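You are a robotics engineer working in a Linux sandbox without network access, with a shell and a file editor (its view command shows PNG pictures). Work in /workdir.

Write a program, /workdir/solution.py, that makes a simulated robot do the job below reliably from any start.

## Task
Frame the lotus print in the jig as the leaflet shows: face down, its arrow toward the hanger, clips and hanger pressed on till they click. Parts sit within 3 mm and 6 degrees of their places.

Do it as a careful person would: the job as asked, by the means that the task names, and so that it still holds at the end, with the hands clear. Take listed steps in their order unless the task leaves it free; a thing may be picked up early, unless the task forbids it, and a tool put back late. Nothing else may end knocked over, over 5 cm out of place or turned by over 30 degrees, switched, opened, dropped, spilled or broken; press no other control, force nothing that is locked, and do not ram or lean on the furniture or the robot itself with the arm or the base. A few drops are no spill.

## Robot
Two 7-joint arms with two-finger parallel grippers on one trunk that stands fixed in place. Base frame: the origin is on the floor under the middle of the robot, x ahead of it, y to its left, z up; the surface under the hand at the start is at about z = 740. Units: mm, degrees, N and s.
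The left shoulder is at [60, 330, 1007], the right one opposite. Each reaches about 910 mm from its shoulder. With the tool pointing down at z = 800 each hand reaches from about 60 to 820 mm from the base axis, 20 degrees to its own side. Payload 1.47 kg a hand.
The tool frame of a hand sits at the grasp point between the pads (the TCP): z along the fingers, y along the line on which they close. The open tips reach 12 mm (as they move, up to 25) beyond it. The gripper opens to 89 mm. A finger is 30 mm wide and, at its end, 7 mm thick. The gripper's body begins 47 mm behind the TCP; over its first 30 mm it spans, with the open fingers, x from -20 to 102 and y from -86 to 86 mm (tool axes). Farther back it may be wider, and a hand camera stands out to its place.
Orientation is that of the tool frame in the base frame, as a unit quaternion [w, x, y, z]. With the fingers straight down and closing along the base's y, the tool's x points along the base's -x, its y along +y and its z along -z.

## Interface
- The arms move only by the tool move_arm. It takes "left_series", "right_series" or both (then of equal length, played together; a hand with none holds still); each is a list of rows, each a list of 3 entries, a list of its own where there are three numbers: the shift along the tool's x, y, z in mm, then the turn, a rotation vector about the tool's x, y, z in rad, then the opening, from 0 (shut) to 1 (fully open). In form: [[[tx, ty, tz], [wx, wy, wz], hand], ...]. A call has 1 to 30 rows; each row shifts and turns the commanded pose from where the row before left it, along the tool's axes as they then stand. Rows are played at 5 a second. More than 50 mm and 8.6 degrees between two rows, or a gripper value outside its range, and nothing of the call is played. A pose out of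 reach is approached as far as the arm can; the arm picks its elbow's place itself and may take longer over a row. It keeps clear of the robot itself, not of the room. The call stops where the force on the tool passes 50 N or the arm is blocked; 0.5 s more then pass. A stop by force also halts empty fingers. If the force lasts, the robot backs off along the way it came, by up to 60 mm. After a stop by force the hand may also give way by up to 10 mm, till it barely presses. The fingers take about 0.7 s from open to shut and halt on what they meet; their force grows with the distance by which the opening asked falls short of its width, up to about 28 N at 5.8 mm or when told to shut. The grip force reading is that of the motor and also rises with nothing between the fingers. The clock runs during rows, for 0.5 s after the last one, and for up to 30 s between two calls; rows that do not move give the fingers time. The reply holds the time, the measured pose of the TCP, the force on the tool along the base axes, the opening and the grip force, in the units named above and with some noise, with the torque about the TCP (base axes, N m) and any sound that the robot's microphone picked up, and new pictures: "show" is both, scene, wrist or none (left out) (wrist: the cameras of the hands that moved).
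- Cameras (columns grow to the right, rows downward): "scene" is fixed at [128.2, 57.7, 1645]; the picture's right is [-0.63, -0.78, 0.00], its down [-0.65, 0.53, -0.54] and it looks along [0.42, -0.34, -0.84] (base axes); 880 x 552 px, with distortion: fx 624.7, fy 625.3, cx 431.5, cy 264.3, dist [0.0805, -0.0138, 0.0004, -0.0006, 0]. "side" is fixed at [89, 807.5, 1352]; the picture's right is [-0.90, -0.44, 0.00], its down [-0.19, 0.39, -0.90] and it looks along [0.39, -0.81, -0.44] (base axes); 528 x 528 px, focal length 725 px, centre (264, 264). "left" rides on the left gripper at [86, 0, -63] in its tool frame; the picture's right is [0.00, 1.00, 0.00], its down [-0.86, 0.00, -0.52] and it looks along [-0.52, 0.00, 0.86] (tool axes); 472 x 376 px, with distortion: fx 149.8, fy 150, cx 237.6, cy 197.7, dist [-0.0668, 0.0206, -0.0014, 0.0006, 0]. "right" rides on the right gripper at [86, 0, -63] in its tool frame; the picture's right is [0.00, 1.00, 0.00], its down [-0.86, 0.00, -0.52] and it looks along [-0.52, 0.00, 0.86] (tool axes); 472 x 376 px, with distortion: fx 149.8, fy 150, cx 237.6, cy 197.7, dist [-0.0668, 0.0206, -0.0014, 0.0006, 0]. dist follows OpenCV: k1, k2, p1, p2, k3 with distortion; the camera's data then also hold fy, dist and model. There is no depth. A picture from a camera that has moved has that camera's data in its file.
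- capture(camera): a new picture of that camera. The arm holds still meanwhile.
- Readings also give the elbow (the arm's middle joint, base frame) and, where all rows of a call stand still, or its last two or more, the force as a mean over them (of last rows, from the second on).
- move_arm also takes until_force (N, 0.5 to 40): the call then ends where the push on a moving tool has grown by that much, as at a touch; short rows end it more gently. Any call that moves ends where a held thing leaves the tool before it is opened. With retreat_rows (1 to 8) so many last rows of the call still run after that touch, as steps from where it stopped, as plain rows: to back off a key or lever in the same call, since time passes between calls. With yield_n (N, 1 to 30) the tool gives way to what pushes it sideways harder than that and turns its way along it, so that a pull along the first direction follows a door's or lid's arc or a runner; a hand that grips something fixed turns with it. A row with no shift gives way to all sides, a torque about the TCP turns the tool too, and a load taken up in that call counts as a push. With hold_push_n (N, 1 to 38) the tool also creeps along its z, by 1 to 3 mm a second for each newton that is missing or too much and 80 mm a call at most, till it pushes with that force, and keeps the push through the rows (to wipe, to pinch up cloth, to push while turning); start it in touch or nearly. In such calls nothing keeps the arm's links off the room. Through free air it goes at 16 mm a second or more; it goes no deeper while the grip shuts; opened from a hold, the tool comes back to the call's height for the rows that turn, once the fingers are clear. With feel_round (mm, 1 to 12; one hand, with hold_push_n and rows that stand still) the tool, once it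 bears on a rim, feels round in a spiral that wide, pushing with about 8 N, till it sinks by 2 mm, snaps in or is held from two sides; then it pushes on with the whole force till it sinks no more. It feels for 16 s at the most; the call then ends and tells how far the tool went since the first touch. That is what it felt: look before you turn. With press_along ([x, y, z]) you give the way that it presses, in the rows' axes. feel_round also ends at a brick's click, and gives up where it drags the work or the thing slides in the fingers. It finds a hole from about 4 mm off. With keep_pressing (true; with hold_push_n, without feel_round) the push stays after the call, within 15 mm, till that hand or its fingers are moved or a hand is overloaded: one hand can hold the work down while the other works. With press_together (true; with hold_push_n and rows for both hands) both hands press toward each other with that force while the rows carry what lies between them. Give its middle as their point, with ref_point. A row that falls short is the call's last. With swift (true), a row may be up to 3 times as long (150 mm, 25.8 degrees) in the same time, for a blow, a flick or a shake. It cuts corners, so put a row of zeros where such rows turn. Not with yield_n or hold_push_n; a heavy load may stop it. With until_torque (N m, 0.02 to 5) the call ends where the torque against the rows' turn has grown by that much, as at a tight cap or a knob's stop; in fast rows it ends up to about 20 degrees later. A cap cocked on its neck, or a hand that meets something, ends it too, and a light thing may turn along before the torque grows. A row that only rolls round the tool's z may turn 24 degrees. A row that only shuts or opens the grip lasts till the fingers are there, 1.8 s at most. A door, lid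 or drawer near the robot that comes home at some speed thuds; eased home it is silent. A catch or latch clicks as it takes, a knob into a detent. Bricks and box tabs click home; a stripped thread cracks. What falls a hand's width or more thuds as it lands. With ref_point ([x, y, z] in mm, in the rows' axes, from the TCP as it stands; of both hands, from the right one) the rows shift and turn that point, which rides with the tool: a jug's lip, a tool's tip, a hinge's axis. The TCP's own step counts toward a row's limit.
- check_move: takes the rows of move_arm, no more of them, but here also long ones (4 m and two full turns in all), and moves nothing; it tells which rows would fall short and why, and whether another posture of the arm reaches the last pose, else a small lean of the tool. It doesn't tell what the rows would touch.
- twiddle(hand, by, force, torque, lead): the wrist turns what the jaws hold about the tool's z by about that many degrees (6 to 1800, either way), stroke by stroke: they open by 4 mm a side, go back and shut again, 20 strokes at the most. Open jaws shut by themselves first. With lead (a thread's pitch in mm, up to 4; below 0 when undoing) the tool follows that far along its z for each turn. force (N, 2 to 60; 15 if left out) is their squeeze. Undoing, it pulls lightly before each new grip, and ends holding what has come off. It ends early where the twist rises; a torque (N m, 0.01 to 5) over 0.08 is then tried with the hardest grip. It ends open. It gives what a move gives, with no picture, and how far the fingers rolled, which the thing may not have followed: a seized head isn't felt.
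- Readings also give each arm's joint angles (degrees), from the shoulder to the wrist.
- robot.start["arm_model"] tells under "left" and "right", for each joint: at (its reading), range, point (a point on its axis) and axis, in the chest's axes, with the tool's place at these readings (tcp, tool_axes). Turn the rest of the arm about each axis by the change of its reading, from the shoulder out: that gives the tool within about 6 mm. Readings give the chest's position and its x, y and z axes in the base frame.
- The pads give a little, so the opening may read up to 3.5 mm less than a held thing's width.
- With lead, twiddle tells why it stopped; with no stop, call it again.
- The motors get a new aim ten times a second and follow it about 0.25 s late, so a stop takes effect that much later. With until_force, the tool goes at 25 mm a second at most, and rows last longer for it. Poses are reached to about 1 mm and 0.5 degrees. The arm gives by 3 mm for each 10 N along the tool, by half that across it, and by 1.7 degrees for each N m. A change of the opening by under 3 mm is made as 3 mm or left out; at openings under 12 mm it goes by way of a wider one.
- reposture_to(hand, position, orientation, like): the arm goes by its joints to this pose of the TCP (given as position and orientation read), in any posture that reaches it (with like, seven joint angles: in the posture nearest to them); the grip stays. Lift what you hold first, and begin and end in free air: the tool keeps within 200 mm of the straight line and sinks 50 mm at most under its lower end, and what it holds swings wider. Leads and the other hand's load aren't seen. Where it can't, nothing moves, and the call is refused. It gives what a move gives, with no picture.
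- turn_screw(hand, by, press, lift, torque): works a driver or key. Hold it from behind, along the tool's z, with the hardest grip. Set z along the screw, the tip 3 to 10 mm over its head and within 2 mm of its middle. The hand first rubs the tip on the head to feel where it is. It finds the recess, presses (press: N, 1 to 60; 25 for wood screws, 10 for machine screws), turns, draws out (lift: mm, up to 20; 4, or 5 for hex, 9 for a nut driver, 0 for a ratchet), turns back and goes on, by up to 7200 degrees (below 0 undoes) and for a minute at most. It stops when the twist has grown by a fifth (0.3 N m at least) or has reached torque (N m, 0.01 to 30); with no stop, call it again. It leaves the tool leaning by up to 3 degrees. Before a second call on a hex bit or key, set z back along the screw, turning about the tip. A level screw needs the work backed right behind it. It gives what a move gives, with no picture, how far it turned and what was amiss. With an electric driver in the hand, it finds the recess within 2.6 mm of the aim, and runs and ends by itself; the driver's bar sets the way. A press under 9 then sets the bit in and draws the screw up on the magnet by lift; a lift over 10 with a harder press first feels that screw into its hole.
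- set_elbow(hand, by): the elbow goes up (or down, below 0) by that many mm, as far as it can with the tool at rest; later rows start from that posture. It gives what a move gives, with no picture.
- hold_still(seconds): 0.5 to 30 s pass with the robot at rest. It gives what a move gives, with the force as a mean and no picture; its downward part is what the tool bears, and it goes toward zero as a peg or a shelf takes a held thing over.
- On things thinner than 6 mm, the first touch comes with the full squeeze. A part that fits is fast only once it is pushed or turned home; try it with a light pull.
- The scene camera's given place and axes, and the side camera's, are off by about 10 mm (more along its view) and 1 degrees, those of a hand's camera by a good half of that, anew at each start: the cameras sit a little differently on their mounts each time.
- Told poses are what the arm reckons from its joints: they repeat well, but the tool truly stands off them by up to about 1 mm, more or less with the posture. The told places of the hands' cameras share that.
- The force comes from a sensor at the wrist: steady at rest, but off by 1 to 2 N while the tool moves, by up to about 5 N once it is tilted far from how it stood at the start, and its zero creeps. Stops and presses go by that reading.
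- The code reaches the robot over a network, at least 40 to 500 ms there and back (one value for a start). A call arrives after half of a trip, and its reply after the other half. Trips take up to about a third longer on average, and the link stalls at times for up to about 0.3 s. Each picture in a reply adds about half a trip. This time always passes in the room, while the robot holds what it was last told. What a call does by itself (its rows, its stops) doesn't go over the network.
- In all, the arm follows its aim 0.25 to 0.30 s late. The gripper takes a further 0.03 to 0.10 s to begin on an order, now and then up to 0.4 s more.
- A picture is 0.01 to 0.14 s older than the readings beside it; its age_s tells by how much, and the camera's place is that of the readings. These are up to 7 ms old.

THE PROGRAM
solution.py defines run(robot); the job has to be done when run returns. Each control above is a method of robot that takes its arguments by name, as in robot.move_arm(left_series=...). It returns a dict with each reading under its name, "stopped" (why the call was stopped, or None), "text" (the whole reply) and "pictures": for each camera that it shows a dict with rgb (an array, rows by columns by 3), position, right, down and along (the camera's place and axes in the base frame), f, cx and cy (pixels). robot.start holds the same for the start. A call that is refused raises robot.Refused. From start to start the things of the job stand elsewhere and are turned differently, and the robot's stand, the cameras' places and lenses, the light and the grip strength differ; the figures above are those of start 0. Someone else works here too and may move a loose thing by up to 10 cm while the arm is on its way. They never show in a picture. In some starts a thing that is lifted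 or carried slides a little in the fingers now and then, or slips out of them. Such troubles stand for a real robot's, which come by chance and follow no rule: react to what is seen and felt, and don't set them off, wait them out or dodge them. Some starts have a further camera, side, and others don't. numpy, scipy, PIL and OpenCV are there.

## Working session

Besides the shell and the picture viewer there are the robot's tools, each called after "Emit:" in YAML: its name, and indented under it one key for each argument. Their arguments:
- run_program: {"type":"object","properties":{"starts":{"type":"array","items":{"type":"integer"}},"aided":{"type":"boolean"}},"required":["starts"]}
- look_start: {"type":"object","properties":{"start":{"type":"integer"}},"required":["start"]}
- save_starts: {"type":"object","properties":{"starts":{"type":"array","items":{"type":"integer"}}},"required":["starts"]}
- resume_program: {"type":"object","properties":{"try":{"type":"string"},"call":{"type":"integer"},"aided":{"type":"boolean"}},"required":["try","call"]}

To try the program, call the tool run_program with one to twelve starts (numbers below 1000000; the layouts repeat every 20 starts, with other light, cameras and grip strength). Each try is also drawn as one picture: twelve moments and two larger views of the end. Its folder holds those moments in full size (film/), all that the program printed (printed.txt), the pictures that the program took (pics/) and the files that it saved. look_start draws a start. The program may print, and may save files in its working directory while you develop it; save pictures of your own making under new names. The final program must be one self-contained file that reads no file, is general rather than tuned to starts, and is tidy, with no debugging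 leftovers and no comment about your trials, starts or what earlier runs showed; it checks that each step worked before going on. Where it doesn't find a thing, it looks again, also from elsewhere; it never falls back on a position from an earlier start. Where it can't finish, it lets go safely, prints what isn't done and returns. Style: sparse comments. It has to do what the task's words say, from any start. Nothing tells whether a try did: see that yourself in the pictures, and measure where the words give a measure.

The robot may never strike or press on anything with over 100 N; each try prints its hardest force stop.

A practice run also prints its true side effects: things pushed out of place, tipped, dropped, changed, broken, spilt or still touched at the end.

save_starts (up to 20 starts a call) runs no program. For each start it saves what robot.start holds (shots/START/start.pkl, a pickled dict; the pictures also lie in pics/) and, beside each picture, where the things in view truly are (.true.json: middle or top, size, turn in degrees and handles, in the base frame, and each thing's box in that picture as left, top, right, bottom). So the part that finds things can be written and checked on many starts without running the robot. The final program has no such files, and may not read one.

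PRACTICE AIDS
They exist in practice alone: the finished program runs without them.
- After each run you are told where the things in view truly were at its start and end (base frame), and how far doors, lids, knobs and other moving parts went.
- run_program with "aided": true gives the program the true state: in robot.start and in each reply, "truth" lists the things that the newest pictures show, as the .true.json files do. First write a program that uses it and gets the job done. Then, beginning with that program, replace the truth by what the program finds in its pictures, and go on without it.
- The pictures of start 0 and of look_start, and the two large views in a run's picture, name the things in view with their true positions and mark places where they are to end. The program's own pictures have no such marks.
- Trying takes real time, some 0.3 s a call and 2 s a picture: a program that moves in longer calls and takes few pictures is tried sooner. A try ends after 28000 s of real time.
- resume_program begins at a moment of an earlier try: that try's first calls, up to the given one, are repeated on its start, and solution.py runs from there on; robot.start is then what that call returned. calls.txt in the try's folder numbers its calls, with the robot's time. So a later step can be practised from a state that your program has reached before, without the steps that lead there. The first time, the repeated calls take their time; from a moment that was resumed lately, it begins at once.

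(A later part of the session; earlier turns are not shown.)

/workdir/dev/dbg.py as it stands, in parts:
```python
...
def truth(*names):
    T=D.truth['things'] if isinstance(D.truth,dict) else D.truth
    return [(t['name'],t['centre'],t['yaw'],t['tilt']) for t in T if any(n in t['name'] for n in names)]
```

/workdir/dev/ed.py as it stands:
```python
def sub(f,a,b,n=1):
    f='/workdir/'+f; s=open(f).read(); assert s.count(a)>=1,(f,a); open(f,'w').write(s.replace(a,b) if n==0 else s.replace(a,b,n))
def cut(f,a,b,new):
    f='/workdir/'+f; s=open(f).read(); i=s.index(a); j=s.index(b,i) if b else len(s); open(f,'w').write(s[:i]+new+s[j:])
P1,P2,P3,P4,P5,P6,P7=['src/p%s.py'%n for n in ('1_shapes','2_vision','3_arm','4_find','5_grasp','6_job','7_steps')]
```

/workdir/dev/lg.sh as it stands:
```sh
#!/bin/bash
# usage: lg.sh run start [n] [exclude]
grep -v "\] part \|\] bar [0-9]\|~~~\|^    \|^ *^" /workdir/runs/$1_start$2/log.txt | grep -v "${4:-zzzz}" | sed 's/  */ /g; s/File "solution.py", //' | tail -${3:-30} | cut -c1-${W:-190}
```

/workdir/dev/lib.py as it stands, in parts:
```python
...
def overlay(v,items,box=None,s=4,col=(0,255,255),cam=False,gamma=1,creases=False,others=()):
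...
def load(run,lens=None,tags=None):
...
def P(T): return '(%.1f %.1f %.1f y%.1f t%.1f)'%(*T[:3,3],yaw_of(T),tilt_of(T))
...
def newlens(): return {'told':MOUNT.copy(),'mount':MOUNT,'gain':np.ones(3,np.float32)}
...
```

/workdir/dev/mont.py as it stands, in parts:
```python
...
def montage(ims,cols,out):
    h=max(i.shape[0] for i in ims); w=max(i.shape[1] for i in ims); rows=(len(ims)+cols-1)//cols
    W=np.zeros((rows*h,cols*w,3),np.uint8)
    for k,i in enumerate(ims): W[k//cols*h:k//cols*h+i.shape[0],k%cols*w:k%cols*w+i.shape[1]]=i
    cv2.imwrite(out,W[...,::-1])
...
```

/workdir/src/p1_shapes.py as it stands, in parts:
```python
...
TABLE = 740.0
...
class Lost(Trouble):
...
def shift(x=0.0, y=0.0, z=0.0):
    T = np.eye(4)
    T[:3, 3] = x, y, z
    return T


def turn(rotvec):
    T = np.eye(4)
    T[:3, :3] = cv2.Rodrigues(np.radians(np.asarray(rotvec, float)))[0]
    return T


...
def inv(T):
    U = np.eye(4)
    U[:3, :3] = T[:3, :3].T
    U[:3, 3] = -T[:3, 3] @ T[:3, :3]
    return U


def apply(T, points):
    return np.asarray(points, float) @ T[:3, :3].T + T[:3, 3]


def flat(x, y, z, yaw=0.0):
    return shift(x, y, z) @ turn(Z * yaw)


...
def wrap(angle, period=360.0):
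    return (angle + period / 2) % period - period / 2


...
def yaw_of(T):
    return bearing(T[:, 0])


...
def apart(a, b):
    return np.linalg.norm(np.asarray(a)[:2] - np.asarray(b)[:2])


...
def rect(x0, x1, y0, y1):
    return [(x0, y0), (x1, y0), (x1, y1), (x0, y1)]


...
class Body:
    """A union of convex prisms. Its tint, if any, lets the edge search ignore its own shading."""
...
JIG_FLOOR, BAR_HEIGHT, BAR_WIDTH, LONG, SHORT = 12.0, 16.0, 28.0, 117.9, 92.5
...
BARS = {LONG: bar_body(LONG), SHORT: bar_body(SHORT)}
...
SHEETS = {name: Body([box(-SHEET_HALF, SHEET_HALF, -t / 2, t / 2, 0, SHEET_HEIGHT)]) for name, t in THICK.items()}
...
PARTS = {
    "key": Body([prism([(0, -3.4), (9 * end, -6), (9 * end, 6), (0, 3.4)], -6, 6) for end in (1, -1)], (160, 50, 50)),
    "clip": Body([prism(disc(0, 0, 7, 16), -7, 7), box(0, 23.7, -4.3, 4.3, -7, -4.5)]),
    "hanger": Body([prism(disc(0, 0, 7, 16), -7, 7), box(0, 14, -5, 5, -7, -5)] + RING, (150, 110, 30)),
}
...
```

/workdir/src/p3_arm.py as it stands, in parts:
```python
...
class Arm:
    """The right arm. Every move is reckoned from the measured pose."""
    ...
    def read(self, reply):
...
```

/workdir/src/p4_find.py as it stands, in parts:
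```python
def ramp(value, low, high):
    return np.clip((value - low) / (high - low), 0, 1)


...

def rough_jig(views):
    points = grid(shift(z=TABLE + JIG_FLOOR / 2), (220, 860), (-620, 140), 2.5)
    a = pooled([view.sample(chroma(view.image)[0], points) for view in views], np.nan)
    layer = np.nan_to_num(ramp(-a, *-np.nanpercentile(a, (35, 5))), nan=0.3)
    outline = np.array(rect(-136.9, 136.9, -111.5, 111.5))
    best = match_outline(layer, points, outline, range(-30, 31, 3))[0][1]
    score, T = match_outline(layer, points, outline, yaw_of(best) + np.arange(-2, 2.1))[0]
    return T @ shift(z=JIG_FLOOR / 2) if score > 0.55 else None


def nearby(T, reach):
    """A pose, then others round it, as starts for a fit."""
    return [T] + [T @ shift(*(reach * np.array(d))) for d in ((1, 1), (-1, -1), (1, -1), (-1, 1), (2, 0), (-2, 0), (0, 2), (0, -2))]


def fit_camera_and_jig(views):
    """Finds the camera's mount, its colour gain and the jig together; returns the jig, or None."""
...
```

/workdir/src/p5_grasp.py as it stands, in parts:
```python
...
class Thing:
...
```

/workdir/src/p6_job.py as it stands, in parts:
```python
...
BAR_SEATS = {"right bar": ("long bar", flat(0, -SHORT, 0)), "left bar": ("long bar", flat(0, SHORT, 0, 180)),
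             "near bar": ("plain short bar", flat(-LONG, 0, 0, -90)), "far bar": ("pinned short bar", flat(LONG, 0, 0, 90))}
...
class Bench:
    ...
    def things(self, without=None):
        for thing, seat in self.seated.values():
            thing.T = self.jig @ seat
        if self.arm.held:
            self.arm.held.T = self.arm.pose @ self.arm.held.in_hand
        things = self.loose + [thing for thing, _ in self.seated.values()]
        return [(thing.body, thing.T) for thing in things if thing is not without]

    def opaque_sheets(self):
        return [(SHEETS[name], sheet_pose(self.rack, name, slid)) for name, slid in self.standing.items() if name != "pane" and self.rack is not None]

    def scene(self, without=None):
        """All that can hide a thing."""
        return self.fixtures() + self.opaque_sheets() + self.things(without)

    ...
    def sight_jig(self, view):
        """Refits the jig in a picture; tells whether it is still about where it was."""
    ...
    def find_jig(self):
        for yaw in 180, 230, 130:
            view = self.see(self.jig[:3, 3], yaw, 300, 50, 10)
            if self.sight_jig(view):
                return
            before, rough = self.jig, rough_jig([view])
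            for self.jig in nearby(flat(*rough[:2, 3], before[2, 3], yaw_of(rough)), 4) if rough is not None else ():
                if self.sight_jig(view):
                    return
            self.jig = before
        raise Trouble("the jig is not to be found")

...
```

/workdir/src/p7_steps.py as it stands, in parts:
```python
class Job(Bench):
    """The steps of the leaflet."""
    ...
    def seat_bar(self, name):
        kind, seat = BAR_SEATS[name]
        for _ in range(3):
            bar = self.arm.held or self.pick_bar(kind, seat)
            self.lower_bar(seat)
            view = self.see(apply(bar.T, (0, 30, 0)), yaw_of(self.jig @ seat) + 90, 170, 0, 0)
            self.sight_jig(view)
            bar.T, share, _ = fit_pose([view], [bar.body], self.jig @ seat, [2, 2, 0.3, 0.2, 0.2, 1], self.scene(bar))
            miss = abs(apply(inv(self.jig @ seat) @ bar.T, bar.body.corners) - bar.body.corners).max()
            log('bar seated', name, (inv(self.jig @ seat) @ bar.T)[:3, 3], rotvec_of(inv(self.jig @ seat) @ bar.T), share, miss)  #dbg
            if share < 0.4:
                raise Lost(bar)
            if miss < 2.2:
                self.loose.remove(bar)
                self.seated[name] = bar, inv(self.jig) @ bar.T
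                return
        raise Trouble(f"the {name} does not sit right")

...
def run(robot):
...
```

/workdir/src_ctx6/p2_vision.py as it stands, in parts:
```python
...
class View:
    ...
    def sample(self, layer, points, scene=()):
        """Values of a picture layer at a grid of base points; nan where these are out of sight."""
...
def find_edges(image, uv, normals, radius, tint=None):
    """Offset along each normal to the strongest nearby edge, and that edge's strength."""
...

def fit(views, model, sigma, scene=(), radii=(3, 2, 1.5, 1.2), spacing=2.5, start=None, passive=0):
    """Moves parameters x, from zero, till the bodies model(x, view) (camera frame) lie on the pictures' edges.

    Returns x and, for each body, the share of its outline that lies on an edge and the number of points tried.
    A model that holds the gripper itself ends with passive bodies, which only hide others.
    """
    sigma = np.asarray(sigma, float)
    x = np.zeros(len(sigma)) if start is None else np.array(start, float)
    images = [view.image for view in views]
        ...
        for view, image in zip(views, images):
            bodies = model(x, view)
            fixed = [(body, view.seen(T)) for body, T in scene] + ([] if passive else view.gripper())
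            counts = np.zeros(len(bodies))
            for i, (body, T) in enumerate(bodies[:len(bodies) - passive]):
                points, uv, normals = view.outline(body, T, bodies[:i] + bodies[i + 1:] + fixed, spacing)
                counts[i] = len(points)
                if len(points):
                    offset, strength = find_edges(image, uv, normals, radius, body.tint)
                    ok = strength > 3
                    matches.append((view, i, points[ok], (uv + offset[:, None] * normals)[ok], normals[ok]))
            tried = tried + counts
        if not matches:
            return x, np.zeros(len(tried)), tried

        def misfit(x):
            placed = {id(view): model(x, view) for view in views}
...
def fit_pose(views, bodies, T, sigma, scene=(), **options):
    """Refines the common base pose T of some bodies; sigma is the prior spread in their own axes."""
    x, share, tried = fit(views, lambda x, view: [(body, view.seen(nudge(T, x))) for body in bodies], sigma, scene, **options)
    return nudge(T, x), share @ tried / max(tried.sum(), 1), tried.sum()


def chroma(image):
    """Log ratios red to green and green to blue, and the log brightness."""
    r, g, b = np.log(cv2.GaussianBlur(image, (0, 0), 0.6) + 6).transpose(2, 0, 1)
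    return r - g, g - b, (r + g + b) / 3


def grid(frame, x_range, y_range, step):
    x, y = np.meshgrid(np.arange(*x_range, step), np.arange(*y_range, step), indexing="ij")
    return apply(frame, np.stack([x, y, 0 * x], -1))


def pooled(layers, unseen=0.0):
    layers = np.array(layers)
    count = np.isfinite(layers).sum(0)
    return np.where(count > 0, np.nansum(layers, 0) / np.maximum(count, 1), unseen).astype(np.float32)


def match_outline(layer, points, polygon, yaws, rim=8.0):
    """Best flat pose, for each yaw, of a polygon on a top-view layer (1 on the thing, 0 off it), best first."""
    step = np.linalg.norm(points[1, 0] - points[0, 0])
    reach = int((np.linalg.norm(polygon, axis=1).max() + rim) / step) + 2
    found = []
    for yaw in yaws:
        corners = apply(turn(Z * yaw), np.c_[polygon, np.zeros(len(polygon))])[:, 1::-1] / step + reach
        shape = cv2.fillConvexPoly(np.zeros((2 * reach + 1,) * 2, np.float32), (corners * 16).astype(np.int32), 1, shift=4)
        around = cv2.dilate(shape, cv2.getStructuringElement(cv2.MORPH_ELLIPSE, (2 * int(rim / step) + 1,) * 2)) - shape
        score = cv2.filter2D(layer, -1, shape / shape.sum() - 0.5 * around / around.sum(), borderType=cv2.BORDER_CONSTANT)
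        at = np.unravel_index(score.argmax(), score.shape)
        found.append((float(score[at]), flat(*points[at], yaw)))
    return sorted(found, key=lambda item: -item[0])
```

View /workdir/v/a.png

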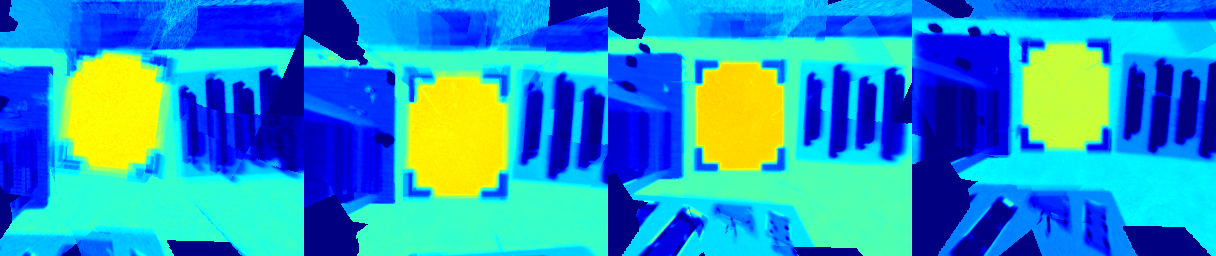

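```bash
cd /workdir/dev; cat ed.py; cat > e1.py <<'E'
exec(open('ed.py').read())
cut(P2,'def match_outline','    return sorted(found','''def match_outline(layer, points, polygon, yaws, rim=8.0, hole=None):
    """Best flat pose, for each yaw, of a polygon on a top-view layer (1 on the thing, 0 off it), best first. A hole doesn't count."""
    step = np.linalg.norm(points[1, 0] - points[0, 0])
    reach = int((np.linalg.norm(polygon, axis=1).max() + rim) / step) + 2

    def filled(polygon, yaw):
        corners = apply(turn(Z * yaw), np.c_[polygon, np.zeros(len(polygon))])[:, 1::-1] / step + reach
        return cv2.fillPoly(np.zeros((2 * reach + 1,) * 2, np.float32), [(corners * 16).astype(np.int32)], 1, shift=4)

    found = []
    for yaw in yaws:
        shape = filled(polygon, yaw)
        around = cv2.dilate(shape, cv2.getStructuringElement(cv2.MORPH_ELLIPSE, (2 * int(rim / step) + 1,) * 2)) - shape
        if hole is not None:
            shape *= 1 - filled(hole, yaw)
        score = cv2.filter2D(layer, -1, shape / shape.sum() - 0.5 * around / around.sum(), borderType=cv2.BORDER_CONSTANT)
        at = np.unravel_index(score.argmax(), score.shape)
        found.append((float(score[at]), flat(*points[at], yaw)))
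''')
cut(P4,'def rough_jig','def nearby','''def rough_jig(views, scene=()):
    """Finds the jig by the strips of green floor between its blocks."""
    points = grid(shift(z=TABLE + JIG_FLOOR * 0.7), (220, 860), (-620, 140), 2.5)
    a = pooled([view.sample(chroma(view.image)[0], points, scene) for view in views], np.nan)
    layer = np.nan_to_num(ramp(np.nanpercentile(a, 27) - a, 0.06, 0.15), nan=0.4)
    quarter = np.array([(136.9, 53.5), (118.9, 53.5), (118.9, 93.5), (78.9, 93.5), (78.9, 111.5)])
    half = np.r_[quarter, quarter[::-1] * (-1, 1)]
    outline, frame = np.r_[half, -half], rect(-LONG, LONG, -SHORT, SHORT)
    best = match_outline(layer, points, outline, range(-45, 46, 3), 12, frame)[0][1]
    score, T = match_outline(layer, points, outline, yaw_of(best) + np.arange(-2, 2.1), 12, frame)[0]
    log('rough jig', P(T), score)  #dbg
    return T @ shift(z=JIG_FLOOR * 0.3) if score > 0.45 else None


''')
E
python3 e1.py; cat > t60.py <<'E'
from lib import *
import lib
from multiprocessing import Pool
def log(*a): global last; last=a
def one(run):
    vs=load(run,lens=newlens())
    def tj(v):
        T=v.truth['things'] if isinstance(v.truth,dict) else v.truth
        return [(t['centre'][:2],round(t['yaw']-90,1)) for t in T if 'jig' in t['name']]
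    out=[run,tj(vs[0])]
    lib.log=lambda *a: out.append(a[1:] if a[0]=='rough jig' else np.round(a[2],2))
    rough_jig([vs[0]])
    if run>'009':
        j=fit_camera_and_jig(vs[1:6]); out.append(j is not None and P(j))
    return out
runs=[os.path.basename(r) for r in sorted(glob.glob('/workdir/runs/0*')) if os.path.exists(r+'/views/005.pkl') and os.path.basename(r)[:3] in('009','012','018')]
for o in Pool(8).map(one,runs): print(*o)
E
python3 t60.py 2>&1 | sed 's/np.float64//g' | cut -c1-210
```

```text
def sub(f,a,b,n=1):
    f='/workdir/'+f; s=open(f).read(); assert s.count(a)>=1,(f,a); open(f,'w').write(s.replace(a,b) if n==0 else s.replace(a,b,n))
def cut(f,a,b,new):
    f='/workdir/'+f; s=open(f).read(); i=s.index(a); j=s.index(b,i) if b else len(s); open(f,'w').write(s[:i]+new+s[j:])
P1,P2,P3,P4,P5,P6,P7=['src/p%s.py'%n for n in ('1_shapes','2_vision','3_arm','4_find','5_grasp','6_job','7_steps')]
009_start0 [([558.0, -240.0], -180.0)] ('(560.0 -237.5 748.4 y1.0 t0.0)', 0.8945550918579102) ('(557.5 -237.5 748.4 y1.0 t0.0)', 0.8888549208641052) [0.99 0.66 0.97 0.  ] (558.7 -240.0 752.9 y0.1 t0.0)
009_start3 [([558.0, -190.0], -180.0)] ('(562.5 -185.0 748.4 y-1.0 t0.0)', 0.8878193497657776) ('(557.5 -187.5 748.4 y0.0 t0.0)', 0.9212439656257629) [0.93 0.63 0.94 0.  ] (558.0 -188.8 752.9 y0.2 t0.0)
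009_start4 [([508.0, -190.0], -180.0)] ('(507.5 -185.0 748.4 y0.0 t0.0)', 0.901698648929596) ('(507.5 -190.0 748.4 y0.0 t0.0)', 0.9222823977470398) [0.97 0.64 0.93 0.  ] (508.4 -190.1 752.9 y0.0 t0.0)
009_start5 [([558.0, -240.0], -180.0)] ('(557.5 -240.0 748.4 y-1.0 t0.0)', 0.7792656421661377) ('(557.5 -240.0 748.4 y-1.0 t0.0)', 0.9326174259185791) [1.   0.73 0.97 0.  ] (557.9 -239.9 752.7 y-0.1 t0.0)
009_start6 [([558.0, -190.0], -180.0)] ('(567.5 -187.5 748.4 y0.0 t0.0)', 0.9170044660568237) ('(557.5 -190.0 748.4 y0.0 t0.0)', 0.9502435922622681) [0.94 0.64 0.97 0.  ] (557.8 -189.3 752.2 y-0.0 t0.0)
009_start7 [([508.0, -190.0], -180.0)] ('(510.0 -185.0 748.4 y1.0 t0.0)', 0.7861374020576477) ('(507.5 -190.0 748.4 y1.0 t0.0)', 0.9171741008758545) [0.96 0.63 0.96 0.  ] (508.2 -189.9 752.3 y0.3 t0.0)
012_start10 [([508.0, -190.0], -180.0)] ('(507.5 -187.5 748.4 y-1.0 t0.0)', 0.8870291113853455) ('(507.5 -190.0 748.4 y0.0 t0.0)', 0.9360971450805664) [0.99 0.7  0.95 0.  ] (507.7 -190.2 752.5 y0.0 t0.0)
012_start24 [([508.0, -190.0], -180.0)] ('(507.5 -187.5 748.4 y1.0 t0.0)', 0.7773376703262329) ('(507.5 -190.0 748.4 y1.0 t0.0)', 0.9302104115486145) [0.97 0.71 0.97 0.  ] (508.3 -189.5 752.5 y0.2 t0.0)
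012_start30 [([508.0, -190.0], -180.0)] ('(507.5 -192.5 748.4 y-1.0 t0.0)', 0.872175931930542) ('(507.5 -190.0 748.4 y0.0 t0.0)', 0.9338604211807251) [0.96 0.66 0.97 0.  ] (509.1 -189.7 753.0 y-0.7 t0.0)
012_start4 [([508.0, -190.0], -180.0)] ('(507.5 -185.0 748.4 y0.0 t0.0)', 0.901603102684021) ('(507.5 -190.0 748.4 y0.0 t0.0)', 0.9360648989677429) [0.99 0.65 0.94 0.  ] (508.5 -190.1 752.9 y0.1 t0.0)
012_start44 [([508.0, -190.0], -180.0)] ('(502.5 -197.5 748.4 y1.0 t0.0)', 0.7936069965362549) ('(507.5 -190.0 748.4 y1.0 t0.0)', 0.9132559299468994) [0.94 0.67 0.94 0.  ] (508.4 -189.7 752.5 y0.2 t0.0)
012_start50 [([508.0, -190.0], -180.0)] ('(515.0 -190.0 748.4 y1.0 t0.0)', 0.8889246582984924) ('(507.5 -190.0 748.4 y-1.0 t0.0)', 0.9218798279762268) [0.86 0.68 0.95 0.  ] (507.6 -190.9 751.9 y-0.1 t0.0)
018_start20 [([558.0, -240.0], -180.0)] ('(557.5 -232.5 748.4 y-1.0 t0.0)', 0.7633785009384155) ('(557.5 -240.0 748.4 y-1.0 t0.0)', 0.9247698187828064) [0.99 0.77 0.97 0.  ] (558.0 -240.1 752.7 y0.1 t0.0)
018_start21 [([508.0, -290.0], -180.0)] ('(510.0 -292.5 748.4 y1.0 t0.0)', 0.7176746129989624) ('(507.5 -290.0 748.4 y0.0 t0.0)', 0.9423151612281799) [1.   0.59 0.95 0.  ] (508.5 -290.1 752.2 y0.0 t0.0)
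018_start23 [([558.0, -190.0], -180.0)] ('(555.0 -195.0 748.4 y1.0 t0.0)', 0.7843069434165955) ('(557.5 -187.5 748.4 y1.0 t0.0)', 0.8965432643890381) [0.99 0.72 0.96 0.  ] (558.2 -189.4 753.2 y0.1 t0.0)
018_start25 [([558.0, -240.0], -180.0)] ('(565.0 -232.5 748.4 y0.0 t0.0)', 0.8824872970581055) ('(557.5 -240.0 748.4 y0.0 t0.0)', 0.9401779770851135) [0.91 0.73 0.96 0.  ] (559.1 -240.5 753.1 y0.1 t0.0)
018_start26 [([558.0, -190.0], -180.0)] ('(565.0 -192.5 748.4 y1.0 t0.0)', 0.7732550501823425) ('(557.5 -190.0 748.4 y1.0 t0.0)', 0.9212465286254883) [0.96 0.61 0.96 0.  ] (557.5 -189.2 752.1 y-0.1 t0.0)
018_start27 [([508.0, -190.0], -180.0)] ('(515.0 -192.5 748.4 y1.0 t0.0)', 0.7296593189239502) ('(507.5 -190.0 748.4 y1.0 t0.0)', 0.9237834215164185) [0.97 0.62 0.95 0.  ] (507.5 -190.5 752.4 y0.1 t0.0)
018_start28 [([504.0, -335.0], -7.0)] ('(495.0 -342.5 748.4 y-6.0 t0.0)', 0.9059221148490906) ('(502.5 -335.0 748.4 y-7.0 t0.0)', 0.9116997122764587) [0.95 0.74 0.91 0.  ] (503.6 -335.0 752.5 y-7.3 t0.0)
018_start32 [([508.0, -240.0], -180.0)] ('(507.5 -237.5 748.4 y1.0 t0.0)', 0.633873701095581) ('(507.5 -240.0 748.4 y1.0 t0.0)', 0.9209636449813843) [0.99 0.81 0.95 0.  ] (509.1 -239.8 752.9 y0.2 t0.0)
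018_start33 [([458.0, -240.0], -180.0)] ('(462.5 -232.5 748.4 y-1.0 t0.0)', 0.6591178178787231) ('(457.5 -240.0 748.4 y-1.0 t0.0)', 0.9150561690330505) [0.98 0.59 0.93 0.  ] (458.1 -239.5 752.4 y0.2 t0.0)
018_start37 [([608.0, -190.0], -180.0)] ('(600.0 -192.5 748.4 y-1.0 t0.0)', 0.7317655086517334) ('(607.5 -190.0 748.4 y-1.0 t0.0)', 0.8997053503990173) [0.95 0.63 0.93 0.  ] (608.7 -189.8 752.3 y-0.0 t0.0)
018_start38 [([458.0, -240.0], -180.0)] ('(457.5 -235.0 748.4 y1.0 t0.0)', 0.7382431626319885) ('(457.5 -240.0 748.4 y-1.0 t0.0)', 0.9136717319488525) [0.99 0.73 0.97 0.  ] (458.0 -240.5 752.6 y0.2 t0.0)
018_start39 [([508.0, -240.0], -180.0)] ('(512.5 -237.5 748.4 y-1.0 t0.0)', 0.8586649298667908) ('(507.5 -237.5 748.4 y0.0 t0.0)', 0.9294250011444092) [0.94 0.77 0.96 0.  ] (507.9 -238.8 752.8 y0.1 t0.0)
```

```bash
cd /workdir/dev; cat > e1.py <<'E'
exec(open('ed.py').read())
sub(P6,"before, rough = self.jig, rough_jig([view])","before, rough = self.jig, rough_jig([view], self.opaque_sheets() + self.things()[:len(self.loose)])")
E
sed -n 1,14p t55.py; ./lg.sh 018 21 200 | grep -v "line \|Traceback" | head -24
```

```text
exec(open('lib.py').read())
for r in '012_start24','012_start50','012_start10','012_start4','012_start44','012_start30':
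    v=[v for v in load(r) if 'settle_sheet' in v.tag][0]; u=[v for v in load(r) if 'lower_sheet' in v.tag][0]
    print(r,[round(float(sheet_evidence([w],'pane',np.array([w.state['jig']@shift(z=4)@lying('pane')]),4,())[0]),2) for w in (v,u)])
W=load('017_start24')
def job(st):
    j=Job.__new__(Job); j.arm=Arm.__new__(Arm); j.arm.held=None; j.arm.failed=[]
    j.jig,j.rack,j.board,j.standing=st['jig'],st['rack'],st['board'],dict(st['standing'])
    def th(k,T): return Thing(k,PARTS[k] if k in PARTS else SHEETS[k] if k in SHEETS else BARS[LONG if k=='long bar' else SHORT],T)
    j.loose=[th(*a[:2]) for a in st['loose']]; j.seated={k:(th(kind,j.jig@s),s) for k,(kind,s) in st['seated'].items()}
    return j
for n in 3,6,9:
    j=job(W[n].state); it=iter(W[n:n+3]*3); j.see=lambda *a:next(it); j.sight_jig=lambda v:0
    t=time.time(); j.find_sheet([t for t in j.loose if t.kind=='pane'][0]); print(time.time()-t,tr(W[n+1],'pane')[0]['centre'])
[c0 p0] DROPS {'pane': [115.18112435972392], 'mount': [], 'print': [122.08977509812198], 'backing': []}
[c7 p6] calibrate [-3.99 3.05 -7.74 -0.2 0.19 -0.03 1. -0.08 0.23 0. 0.01 0.02] [1. 0.59 0.95 0. ]
[c9 p6] floor (508.5 -290.1 752.2 y0.0 t0.0) -0.39
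[c13 p8] rack (508.5 -563.1 747.8 y0.0 t0.0) (507.7 -564.3 747.8 y0.1 t0.0) 0.79
[c24 p18] rack [-0.49 -0.41 0.01] 0.59 2751.0
[c24 p18] CKPT right bar 24
[c25 p19] bar again [-0.27 -0.01 -0.03] [-0.03 0.01 0. ] 0.96
[c27 p19] take long bar 28.0 28.0 [ 0.11 -0.21 0.63] [0.3 0.4 0.6]
[c28 p20] jig [-0.01 0.05 0. ] 0.86 173.0
[c28 p20] in hand long bar [-1.4 0.08 -0.53 0.01 -0.06 0.01] [0.73] [195.]
[c30 p20] bar down [-0.63 1.03 0.55] [-0.4 0.1 1. ] [-0.04, 0.14, 0.0]
[c33 p21] jig [-0.28 -0.14 0. ] 0.81 188.0
[c33 p21] bar seated right bar [ 2.5 0.08 -0.06] [-0.05 -0.05 -0.12] 0.47 2.57
[c34 p22] bar again [-0.4 1.32 0.25] [ 0.09 0.01 -0.19] 0.74
[c36 p22] take long bar 28.0 28.0 [-0.55 0.05 0.47] [-0.1 0. 0.3]
[c37 p23] jig [0.01 0.01 0. ] 0.86 173.0
[c37 p23] in hand long bar [-1.36 0.06 -0.17 -0.01 -0.07 -0.17] [0.67] [190.]
[c39 p23] bar down [-0.48 0.64 0.7 ] [0.2 0.1 0.3] [-0.03, 0.02, -0.01]
[c42 p24] jig [ 0.65 -0.11 0. ] 0.83 182.0
[c42 p24] bar seated right bar [-2.65 -0.45 0.1 ] [0.02 0.03 0.43] 0.48 2.91
[c43 p25] bar again [3.04 1.5 0.46] [ 0.3 0.03 -0.18] 0.7
[c45 p25] take long bar 28.0 28.0 [ 0.03 0.05 -0.24] [0. 0.3 0.5]
[c46 p26] jig [-0.55 0.01 0. ] 0.86 175.0
[c46 p26] in hand long bar [-1.83 -0.04 -0.11 -0.01 -0.08 -0.01] [0.64] [191.]
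```

```bash
cd /workdir/dev; cat >> lib.py <<'E'
def job(st):
    j=Job.__new__(Job); j.arm=Arm.__new__(Arm); j.arm.held=None; j.arm.failed=[]
    j.jig,j.rack,j.board,j.standing,j.room=st['jig'],st['rack'],st['board'],dict(st['standing']),dict(st['room'])
    def th(k,T): return Thing(k,PARTS[k] if k in PARTS else SHEETS[k] if k in SHEETS else BARS[LONG if k=='long bar' else SHORT],T)
    j.loose=[th(*a[:2]) for a in st['loose']]; j.seated={k:(th(kind,j.jig@s),s) for k,(kind,s) in st['seated'].items()}
    return j
def TT(v,*names):
    T=v.truth['things'] if isinstance(v.truth,dict) else v.truth
    return [(t['name'],t['centre'],t['yaw'],t['tilt']) for t in T if any(n in t['name'] for n in names)]
E
cat > t61.py <<'E'
from lib import *
vs=load('018_start21')
v=vs[21]; j=job(v.state); S=j.jig@BAR_SEATS['right bar'][1]
print(TT(v,'long'),P(v.tool))
a=overlay(v,[(BARS[LONG],S)],(60,120,420,300),s=3)
b=overlay(vs[24],[(BARS[LONG],S)],(60,120,420,300),s=3)
montage([a],1,'/workdir/v/a.png')
E
python3 t61.py; grep -h "bar seated" ../runs/018_start*/log.txt | sed 's/  */ /g' | awk '{print $5,$(NF-1),$NF}' | tr '\n' ';'
```

```text
[('long frame bar', [506.0, 93.0, 756.0], -3.0, 0), ('long frame bar', [510.0, -364.0, 762.0], 0.0, 0)] (529.3 -368.9 811.2 y0.1 t179.9)
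right 0.72 1.89;left 0.65 1.6;near 0.8 1.87;far 0.89 0.76;right 0.47 2.57;right 0.48 2.91;right 0.39 3.2;right 0.67 1.53;left 0.65 1.89;near 0.76 1.69;far 0.88 1.15;right 0.48 1.67;left 0.55 1.84;near 0.71 0.97;far 0.68 1.5;right 0.53 1.41;left 0.46 1.14;near 0.7 1.0;far 0.72 1.34;right 0.84 2.29;right 0.67 1.44;left 0.83 0.84;right 0.47 1.47;left 0.56 2.21;left 0.63 1.47;near 0.59 1.2;far 0.75 1.89;right 0.43 2.3;right 0.49 0.71;right 0.65 1.23;left 0.49 1.45;near 0.72 1.67;far 0.85 1.25;right 0.73 0.69;left 0.82 1.07;near 0.87 1.44;far 0.92 0.72;
```

View /workdir/v/a.png

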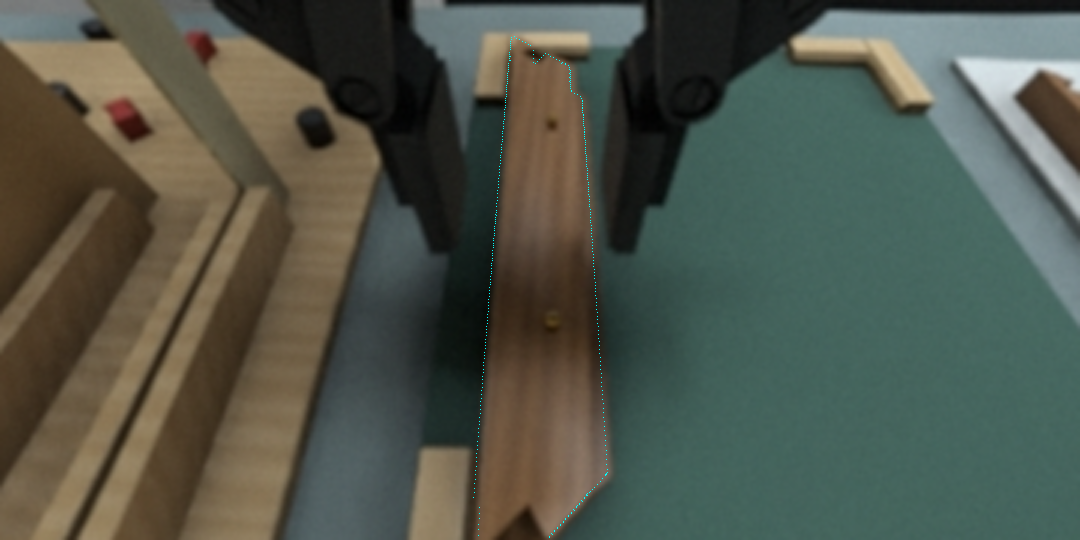

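```bash
cd /workdir/dev; cat > t61.py <<'E'
from lib import *
vs=load('018_start21')
v=vs[20]; j=job(v.state); S=j.jig@BAR_SEATS['right bar'][1]
print(TT(v,'long'),P(v.tool))
a=overlay(v,[(BARS[LONG],S)],(60,120,420,300),s=3)
montage([a],1,'/workdir/v/a.png')
E
python3 t61.py
```

```text
[('long frame bar', [506.0, 93.0, 756.0], -3.0, 0), ('long frame bar', [510.0, -364.0, 762.0], 0.0, 0)] (507.3 -265.1 858.8 y-90.0 t179.8)
```

View /workdir/v/a.png

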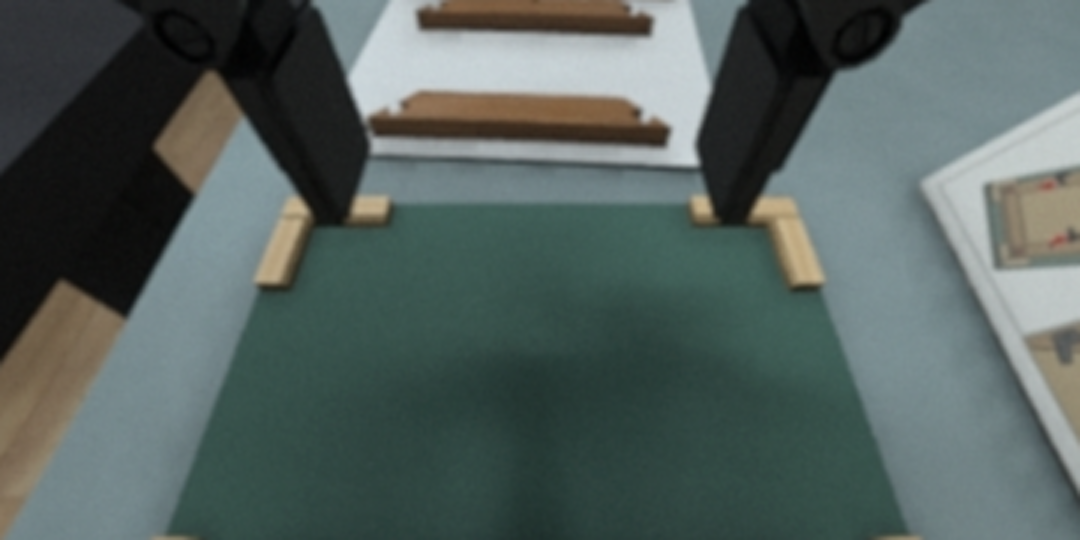

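```bash
cd /workdir/dev; sed -i 's/(60,120,420,300),s=3/(60,20,420,140),s=3/' t61.py; python3 t61.py
```

```text
[('long frame bar', [506.0, 93.0, 756.0], -3.0, 0), ('long frame bar', [510.0, -364.0, 762.0], 0.0, 0)] (507.3 -265.1 858.8 y-90.0 t179.8)
```

View /workdir/v/a.png

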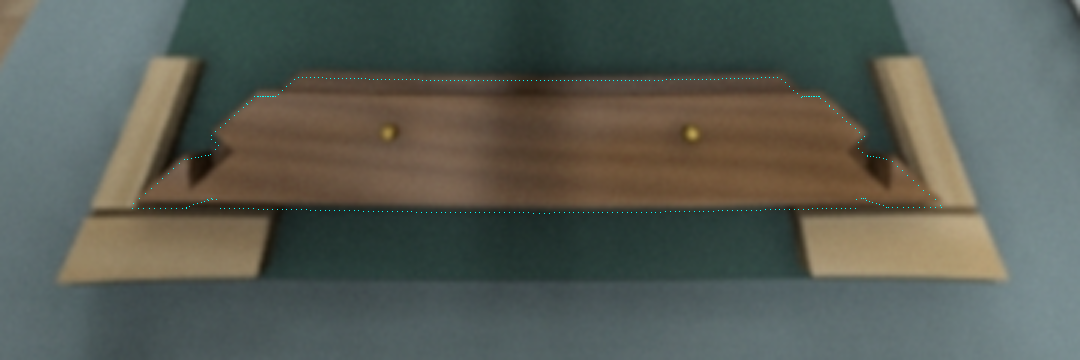

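```bash
cd /workdir/dev; cat > t61.py <<'E'
from lib import *
from multiprocessing import Pool
def one(run):
    out=[]
    for v in load(run):
        if 'seat_bar' not in v.state['stack'] or 'see' not in v.state['stack'] or 'hover' in v.state['stack'] or 'find_jig' in v.state['stack']: continue
        j=job(v.state); name=[n for n in BAR_SEATS if n not in j.seated][0]; kind,seat=BAR_SEATS[name]
        bar=min([b for b in j.loose if b.kind==kind],key=lambda b:apart(b.T[:3,3],(j.jig@seat)[:3,3]))
        j.sight_jig(v); S=j.jig@seat
        tb=min(TT(v,'bar'),key=lambda t:apart(t[1],apply(S,(0,17,0)))); tj=TT(v,'jig')[0]
        tr=apply(inv(flat(*tj[1][:2],752,wrap(tj[2]-90,180))@seat),tb[1])-(0,17,0)
        s='%s %s true %s'%(run[-2:],name[:4],tr[:2].round(1))
        for body in bar.body,Body(bar.body.prisms):
            T,share,_=fit_pose([v],[body],S,[0.6,2,0.3,0.2,0.2,1],j.scene(bar))
            d=apply(inv(S)@T,body.corners)-body.corners
            s+=' | %s %.1f sh %.2f'%(d.mean(0)[:2].round(1),abs(d[:,1]).max(),share)
        out.append(s)
    return out
import lib; lib.log=lambda *a:0
for o in Pool(8).map(one,['018_start%d'%s for s in (20,21,23,26,27,32,33,38,39)]): print(*o,sep='\n')
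E
python3 t61.py
```

```text
20 righ true [ 1.  -0.5] | [-0.1  0.4] 1.9 sh 0.68 | [ 0.7 -0.1] 0.7 sh 0.97
20 left true [-1.   0.5] | [-0.6  0.7] 1.6 sh 0.64 | [-0.8  0.6] 1.4 sh 0.98
20 near true [ 1.  -0.1] | [-0.4  0.9] 1.8 sh 0.75 | [1.4 0.1] 0.6 sh 0.94
20 far  true [ 0.  -0.1] | [ 0.4 -0. ] 0.4 sh 0.88 | [ 0.6 -0. ] 0.4 sh 0.89
21 righ true [2.  1.5] | [0.2 0.1] 0.3 sh 0.47 | [0.9 1.4] 1.8 sh 0.95
21 righ true [0.  1.5] | [ 0.5 -0.4] 1.3 sh 0.51 | [-0.4  1. ] 1.4 sh 0.93
21 righ true [1.  0.5] | [ 0.  -0.7] 1.7 sh 0.44 | [0.6 0.3] 0.4 sh 0.94
23 righ true [1.  0.5] | [-0.4  1. ] 1.6 sh 0.69 | [0.2 0.3] 0.7 sh 0.96
23 left true [-2.   1.5] | [-0.1  1.4] 1.9 sh 0.63 | [-1.1  1.6] 2.1 sh 0.91
23 near true [ 0.  -0.1] | [-0.2  0.7] 1.7 sh 0.79 | [-0.3 -0.2] 0.4 sh 0.89
23 far  true [ 1.  -1.1] | [-0.2 -0.6] 1.1 sh 0.87 | [-0.3 -0.6] 1.1 sh 0.93
26 righ true [-1.   1.5] | [0.3 0.2] 1.2 sh 0.48 | [-0.8  0.9] 1.0 sh 0.96
26 left true [0.  0.5] | [-0.2 -0.4] 1.8 sh 0.55 | [-0.3  0.3] 1.0 sh 0.96
26 near true [ 0.  -0.1] | [0.7 0.4] 1.1 sh 0.69 | [ 1.2 -0.2] 0.8 sh 0.80
26 far  true [ 1.  -0.1] | [ 0.3 -0.4] 1.7 sh 0.69 | [ 1.2 -0. ] 0.8 sh 0.85
27 righ true [0.  0.5] | [ 0.3 -1.2] 1.4 sh 0.54 | [-0.2 -0. ] 0.3 sh 0.94
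27 left true [-1.   0.5] | [ 0.1 -0.9] 1.3 sh 0.47 | [-0.6  0.1] 0.3 sh 0.95
27 near true [ 0.  -0.1] | [-0.3  0.2] 0.3 sh 0.62 | [ 0.4 -0. ] 0.2 sh 0.86
27 far  true [ 0.  -0.1] | [ 0.7 -0.6] 1.5 sh 0.72 | [ 1.  -0.1] 0.6 sh 0.85
32 righ true [-1.   0.5] | [-0.7  0.9] 2.3 sh 0.81 | [-0.8  0.1] 0.7 sh 0.93
32 righ true [1.  1.5] | [-0.3  1.2] 1.4 sh 0.66 | [0.  1.1] 1.2 sh 0.97
32 left true [0.  0.5] | [-0.4  0.7] 0.9 sh 0.83 | [-0.5  0.6] 0.6 sh 0.95
33 righ true [-1.   0.5] | [ 0.8 -0.1] 0.3 sh 0.45 | [-0.8  0.5] 1.2 sh 0.94
33 left true [-1.  -0.5] | [-0.5  0.8] 1.6 sh 0.61 | [-0.6 -0.2] 0.7 sh 0.90
33 left true [ 0.  -0.5] | [-0.1  0.7] 1.5 sh 0.65 | [-0.4 -0.4] 0.6 sh 0.93
33 near true [0.  0.9] | [0.8 0.6] 1.1 sh 0.61 | [0.9 0.4] 0.8 sh 0.89
33 far  true [ 2.  -1.1] | [ 0.2 -0.8] 2.0 sh 0.74 | [ 1.1 -0.6] 1.4 sh 0.79
38 righ true [0.  0.5] | [-0.   0.2] 1.0 sh 0.62 | [0.  0.1] 0.8 sh 0.96
38 left true [0.  0.5] | [-0.5  0.7] 1.4 sh 0.48 | [0.5 1.2] 1.2 sh 0.87
38 near true [-1.  -0.1] | [-1.3  0.4] 1.1 sh 0.71 | [ 0.5 -0.6] 1.4 sh 0.87
38 far  true [-1.  -0.1] | [-0.6  0.4] 0.9 sh 0.86 | [-0.3  0.4] 0.9 sh 0.86
39 righ true [0.  1.5] | [-0.5  0.5] 0.6 sh 0.71 | [0.1 1.1] 1.6 sh 0.96
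39 left true [ 0.  -0.5] | [0.3 0.4] 0.5 sh 0.82 | [-0.  -0.5] 1.1 sh 0.93
39 near true [ 0.  -0.1] | [0.2 0.4] 1.4 sh 0.87 | [-0.2 -0.4] 0.6 sh 0.97
39 far  true [ 0.  -0.1] | [-0.6 -0.2] 0.4 sh 0.93 | [-0.6 -0.3] 0.5 sh 0.96
```

```bash
cd /workdir/dev; cat > e1.py <<'E'
exec(open('ed.py').read())
sub(P6,"before, rough = self.jig, rough_jig([view])","before, rough = self.jig, rough_jig([view], self.opaque_sheets() + [(thing.body, thing.T) for thing in self.loose])")
sub(P2,"start=None, passive=0):","start=None, passive=0, tinted=True):")
sub(P2,"find_edges(image, uv, normals, radius, body.tint)","find_edges(image, uv, normals, radius, body.tint if tinted else None)")
sub(P7,"[2, 2, 0.3, 0.2, 0.2, 1], self.scene(bar))","[1, 2, 0.3, 0.2, 0.2, 1], self.scene(bar), tinted=False)")
sub(P7,"bar.body.corners) - bar.body.corners).max()","bar.body.corners) - bar.body.corners)[:, 1].max()")
sub(P7,"""            if share < 0.4:
                raise Lost(bar)
            if miss < 2.2:""","""            if share < 0.55:
                raise Lost(bar)
            if miss < 2.5:""")
E
python3 e1.py; cd ../runs; grep -H "slipped out" 0*/printed.txt | cut -c1-110; for s in 23 37; do ../dev/lg.sh 018 $s 400 | grep -v "line \|Traceback\|\] jig\|^$" | awk '/CKPT near right key/{exit} {print}' | grep -v "calibrate\|rack\|floor" | cut -c1-170 | head -34; done
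```

```text
008_start0/printed.txt:Trouble('the long bar slipped out of the fingers')
008_start0/printed.txt:    raise Trouble(f"the {self.held.kind} slipped out of the fingers")
008_start0/printed.txt:<run_path>.Trouble: the long bar slipped out of the fingers
008_start4/printed.txt:Trouble('the long bar slipped out of the fingers')
008_start4/printed.txt:    raise Trouble(f"the {self.held.kind} slipped out of the fingers")
008_start4/printed.txt:<run_path>.Trouble: the long bar slipped out of the fingers
009_start0/printed.txt:Dropped('the long bar slipped out of the fingers')
010_start0/printed.txt:the long bar slipped out of the fingers
010_start6/printed.txt:near bar the plain short bar slipped out of the fingers
012_start30/printed.txt:near bar the plain short bar slipped out of the fingers
012_start30/printed.txt:far bar the pinned short bar slipped out of the fingers
012_start30/printed.txt:mount the mount slipped out of the fingers
012_start30/printed.txt:mount the mount slipped out of the fingers
012_start30/printed.txt:mount the mount slipped out of the fingers
012_start30/printed.txt:mount the mount slipped out of the fingers
012_start30/printed.txt:mount the mount slipped out of the fingers
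012_start4/printed.txt:far left clip the clip slipped out of the fingers
012_start4/printed.txt:hanger the hanger slipped out of the fingers
012_start50/printed.txt:far left key the key slipped out of the fingers
012_start50/printed.txt:backing the backing slipped out of the fingers
012_start50/printed.txt:backing the backing slipped out of the fingers
012_start50/printed.txt:backing the backing slipped out of the fingers
012_start50/printed.txt:backing the backing slipped out of the fingers
012_start50/printed.txt:backing the backing slipped out of the fingers
015_start24/printed.txt:far left clip the clip slipped out of the fingers
018_start23/printed.txt:right bar the long bar slipped out of the fingers
018_start23/printed.txt:mount the mount slipped out of the fingers
018_start37/printed.txt:left bar the long bar slipped out of the fingers
[c0 p0] DROPS {'pane': [116.27016931321404], 'mount': [], 'print': [16.482439331180416], 'backing': [36.86063867529309]}
[c24 p18] CKPT right bar 24
[c25 p19] bar again [-0.22 -0.36 0.47] [ 0.32 -0.01 0.06] 0.93
[c27 p19] take long bar 28.0 28.0 [0.02 0.45 0.34] [0.1 0.1 0.2]
<run_path>.Lost: the long bar slipped out of the fingers
[c31 p21] fallen bar (576.8 -55.6 746.5 y10.0 t19.1) [0.74 0.53 0.59 0.52 0.57 0.75]
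[c32 p22] bar again [-0.73 -0.49 -0.2 ] [-0.08 -0. 0.1 ] 0.79
[c34 p22] take long bar 28.0 0.0 [-1.07 0.1 2.73] [-0.1 -2. 4.2]
<run_path>.Lost: the long bar was missed by the fingers
[c38 p24] fallen bar (576.0 -47.7 742.1 y10.2 t18.5) [0.79 0.59 0.76 0.54 0.53 0.78]
[c39 p25] bar again [ 0.01 -0.39 0.48] [ 0.37 -0.03 -0.28] 0.72
[c41 p25] take long bar 28.0 28.0 [-0.04 -0.04 -0.5 ] [ 0.5 -0.1 0.3]
[c42 p26] in hand long bar [-2.08 -0.28 -0.22 -0.01 -0.07 -0.19] [0.77] [198.]
[c44 p26] bar down [-0.24 0.26 8.88] [-0.3 0.1 -0.1] [-0.05, 0.0, -0.03]
[c46 p26] bar down [-0.13 1.12 8.35] [-0.3 0. 0.3] [-0.01, -0.01, 0.0]
[c48 p26] bar down [ 2.03 -1.18 10.68] [ 0.3 -0.2 -0.4] [0.05, 0.01, 0.01]
[c50 p26] bar down [-0.27 0.86 8.24] [0. 0. 0.] [-0.03, 0.02, -0.01]
[c52 p26] bar down [-0.51 2.22 7.58] [-1.8 0.6 1.3] [-0.01, -0.19, 0.05]
[c54 p26] bar down [2.3 1.35 9.3 ] [ 0.6 0.2 -0.4] [-0.03, 0.06, 0.01]
[c56 p26] bar down [-1.8 1.02 1.37] [0.3 0. 0.5] [0.01, 0.05, 0.0]
[c59 p27] bar seated right bar [-0.79 0.97 0.08] [0.09 0.06 0.27] 0.67 1.53
[c59 p27] CKPT left bar 59
[c60 p28] bar again [ 0.71 -1.29 0.09] [ 0.03 0.02 -0.07] 0.98
[c62 p28] take long bar 28.0 28.0 [-0.51 0.11 0.34] [0.4 0. 0. ]
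[c64 p29] in hand long bar [-1.28 -0.12 -0.38 0.01 -0.09 -0.11] [0.93] [180.]
[c66 p29] bar down [0.08 1.45 1.07] [-0.1 0. 0.1] [0.02, -0.04, 0.01]
[c69 p30] bar seated left bar [-0.37 1.4 0.2 ] [ 0.08 0.02 -0.24] 0.65 1.89
[c69 p30] CKPT near bar 69
[c70 p31] bar again [-0.29 -4.46 0.05] [-0.04 -0.01 -2.63] 0.44
<run_path>.Lost: the plain short bar is not where it was
[c73 p33] fallen bar (557.0 20.9 747.4 y-169.6 t1.2) [0.95 0.63 0.95 0.57 0.95 0.56]
[c74 p34] bar again [-0.08 0.34 -0.36] [-0.66 0.03 -0.04] 0.98
[c76 p34] take plain short bar 28.0 28.0 [ 0.33 -0.08 0. ] [0.6 0.1 0.5]
[c77 p35] in hand plain short bar [ 0.21 0.02 -0.25 -0.02 0.03 0.12] [0.61] [165.]
[c0 p0] DROPS {'pane': [34.21957088514732], 'mount': [], 'print': [114.9809569863155], 'backing': []}
[c25 p18] CKPT right bar 25
[c26 p19] bar again [0.44 0.78 0.01] [-0.12 0.03 0.08] 0.95
[c28 p19] take long bar 28.0 27.9 [ 0.28 -0.61 -0.57] [-0.4 -0.3 1.2]
[c29 p20] in hand long bar [ 1.47 0.11 -0.06 -0. -0.02 0.02] [0.72] [159.]
[c31 p20] bar down [0.36 0.46 0.35] [-0.1 0.1 0.3] [0.01, 0.05, 0.0]
[c34 p21] bar seated right bar [ 1.87 -0.29 0.19] [ 0.05 -0.03 -0.71] 0.43 2.3
[c35 p22] bar again [-3.06 0.6 0.23] [ 0.32 -0.02 0.44] 0.69
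[c37 p22] take long bar 28.0 27.9 [ 0.63 -0.07 -0.54] [ 0.4 -0.1 -0.4]
[c38 p23] in hand long bar [-0.39 0.01 0.01 -0. -0.04 -0.15] [0.73] [204.]
[c40 p23] bar down [0.05 1.35 0.72] [0.2 0. 0.1] [0.02, 0.02, 0.0]
[c43 p24] bar seated right bar [ 0.66 0.11 -0. ] [-0.04 0.02 -0.07] 0.49 0.71
[c43 p24] CKPT left bar 43
[c44 p25] bar again [ 1.52 -0.38 -0.12] [-0.21 -0.02 -0.21] 0.97
[c46 p25] take long bar 28.0 27.9 [0.14 0.71 0.13] [ 0.4 0.3 -0.1]
<run_path>.Lost: the long bar slipped out of the fingers
[c50 p27] fallen bar (637.5 146.8 746.6 y4.6 t1.4) [0.86 0.57 0.56 0.87 0.64 0.57]
<run_path>.Trouble: there is no room to grip the long bar
<run_path>.Trouble: there is no room to grip the long bar
<run_path>.Trouble: there is no room to grip the long bar
<run_path>.Trouble: there is no room to grip the long bar
[c55 p28] real 186.63 ['the left bar is not in place', 'the near bar is not in place', 'the far bar is not in place', 'the pane is not in place', 'the mount is not in pla
```

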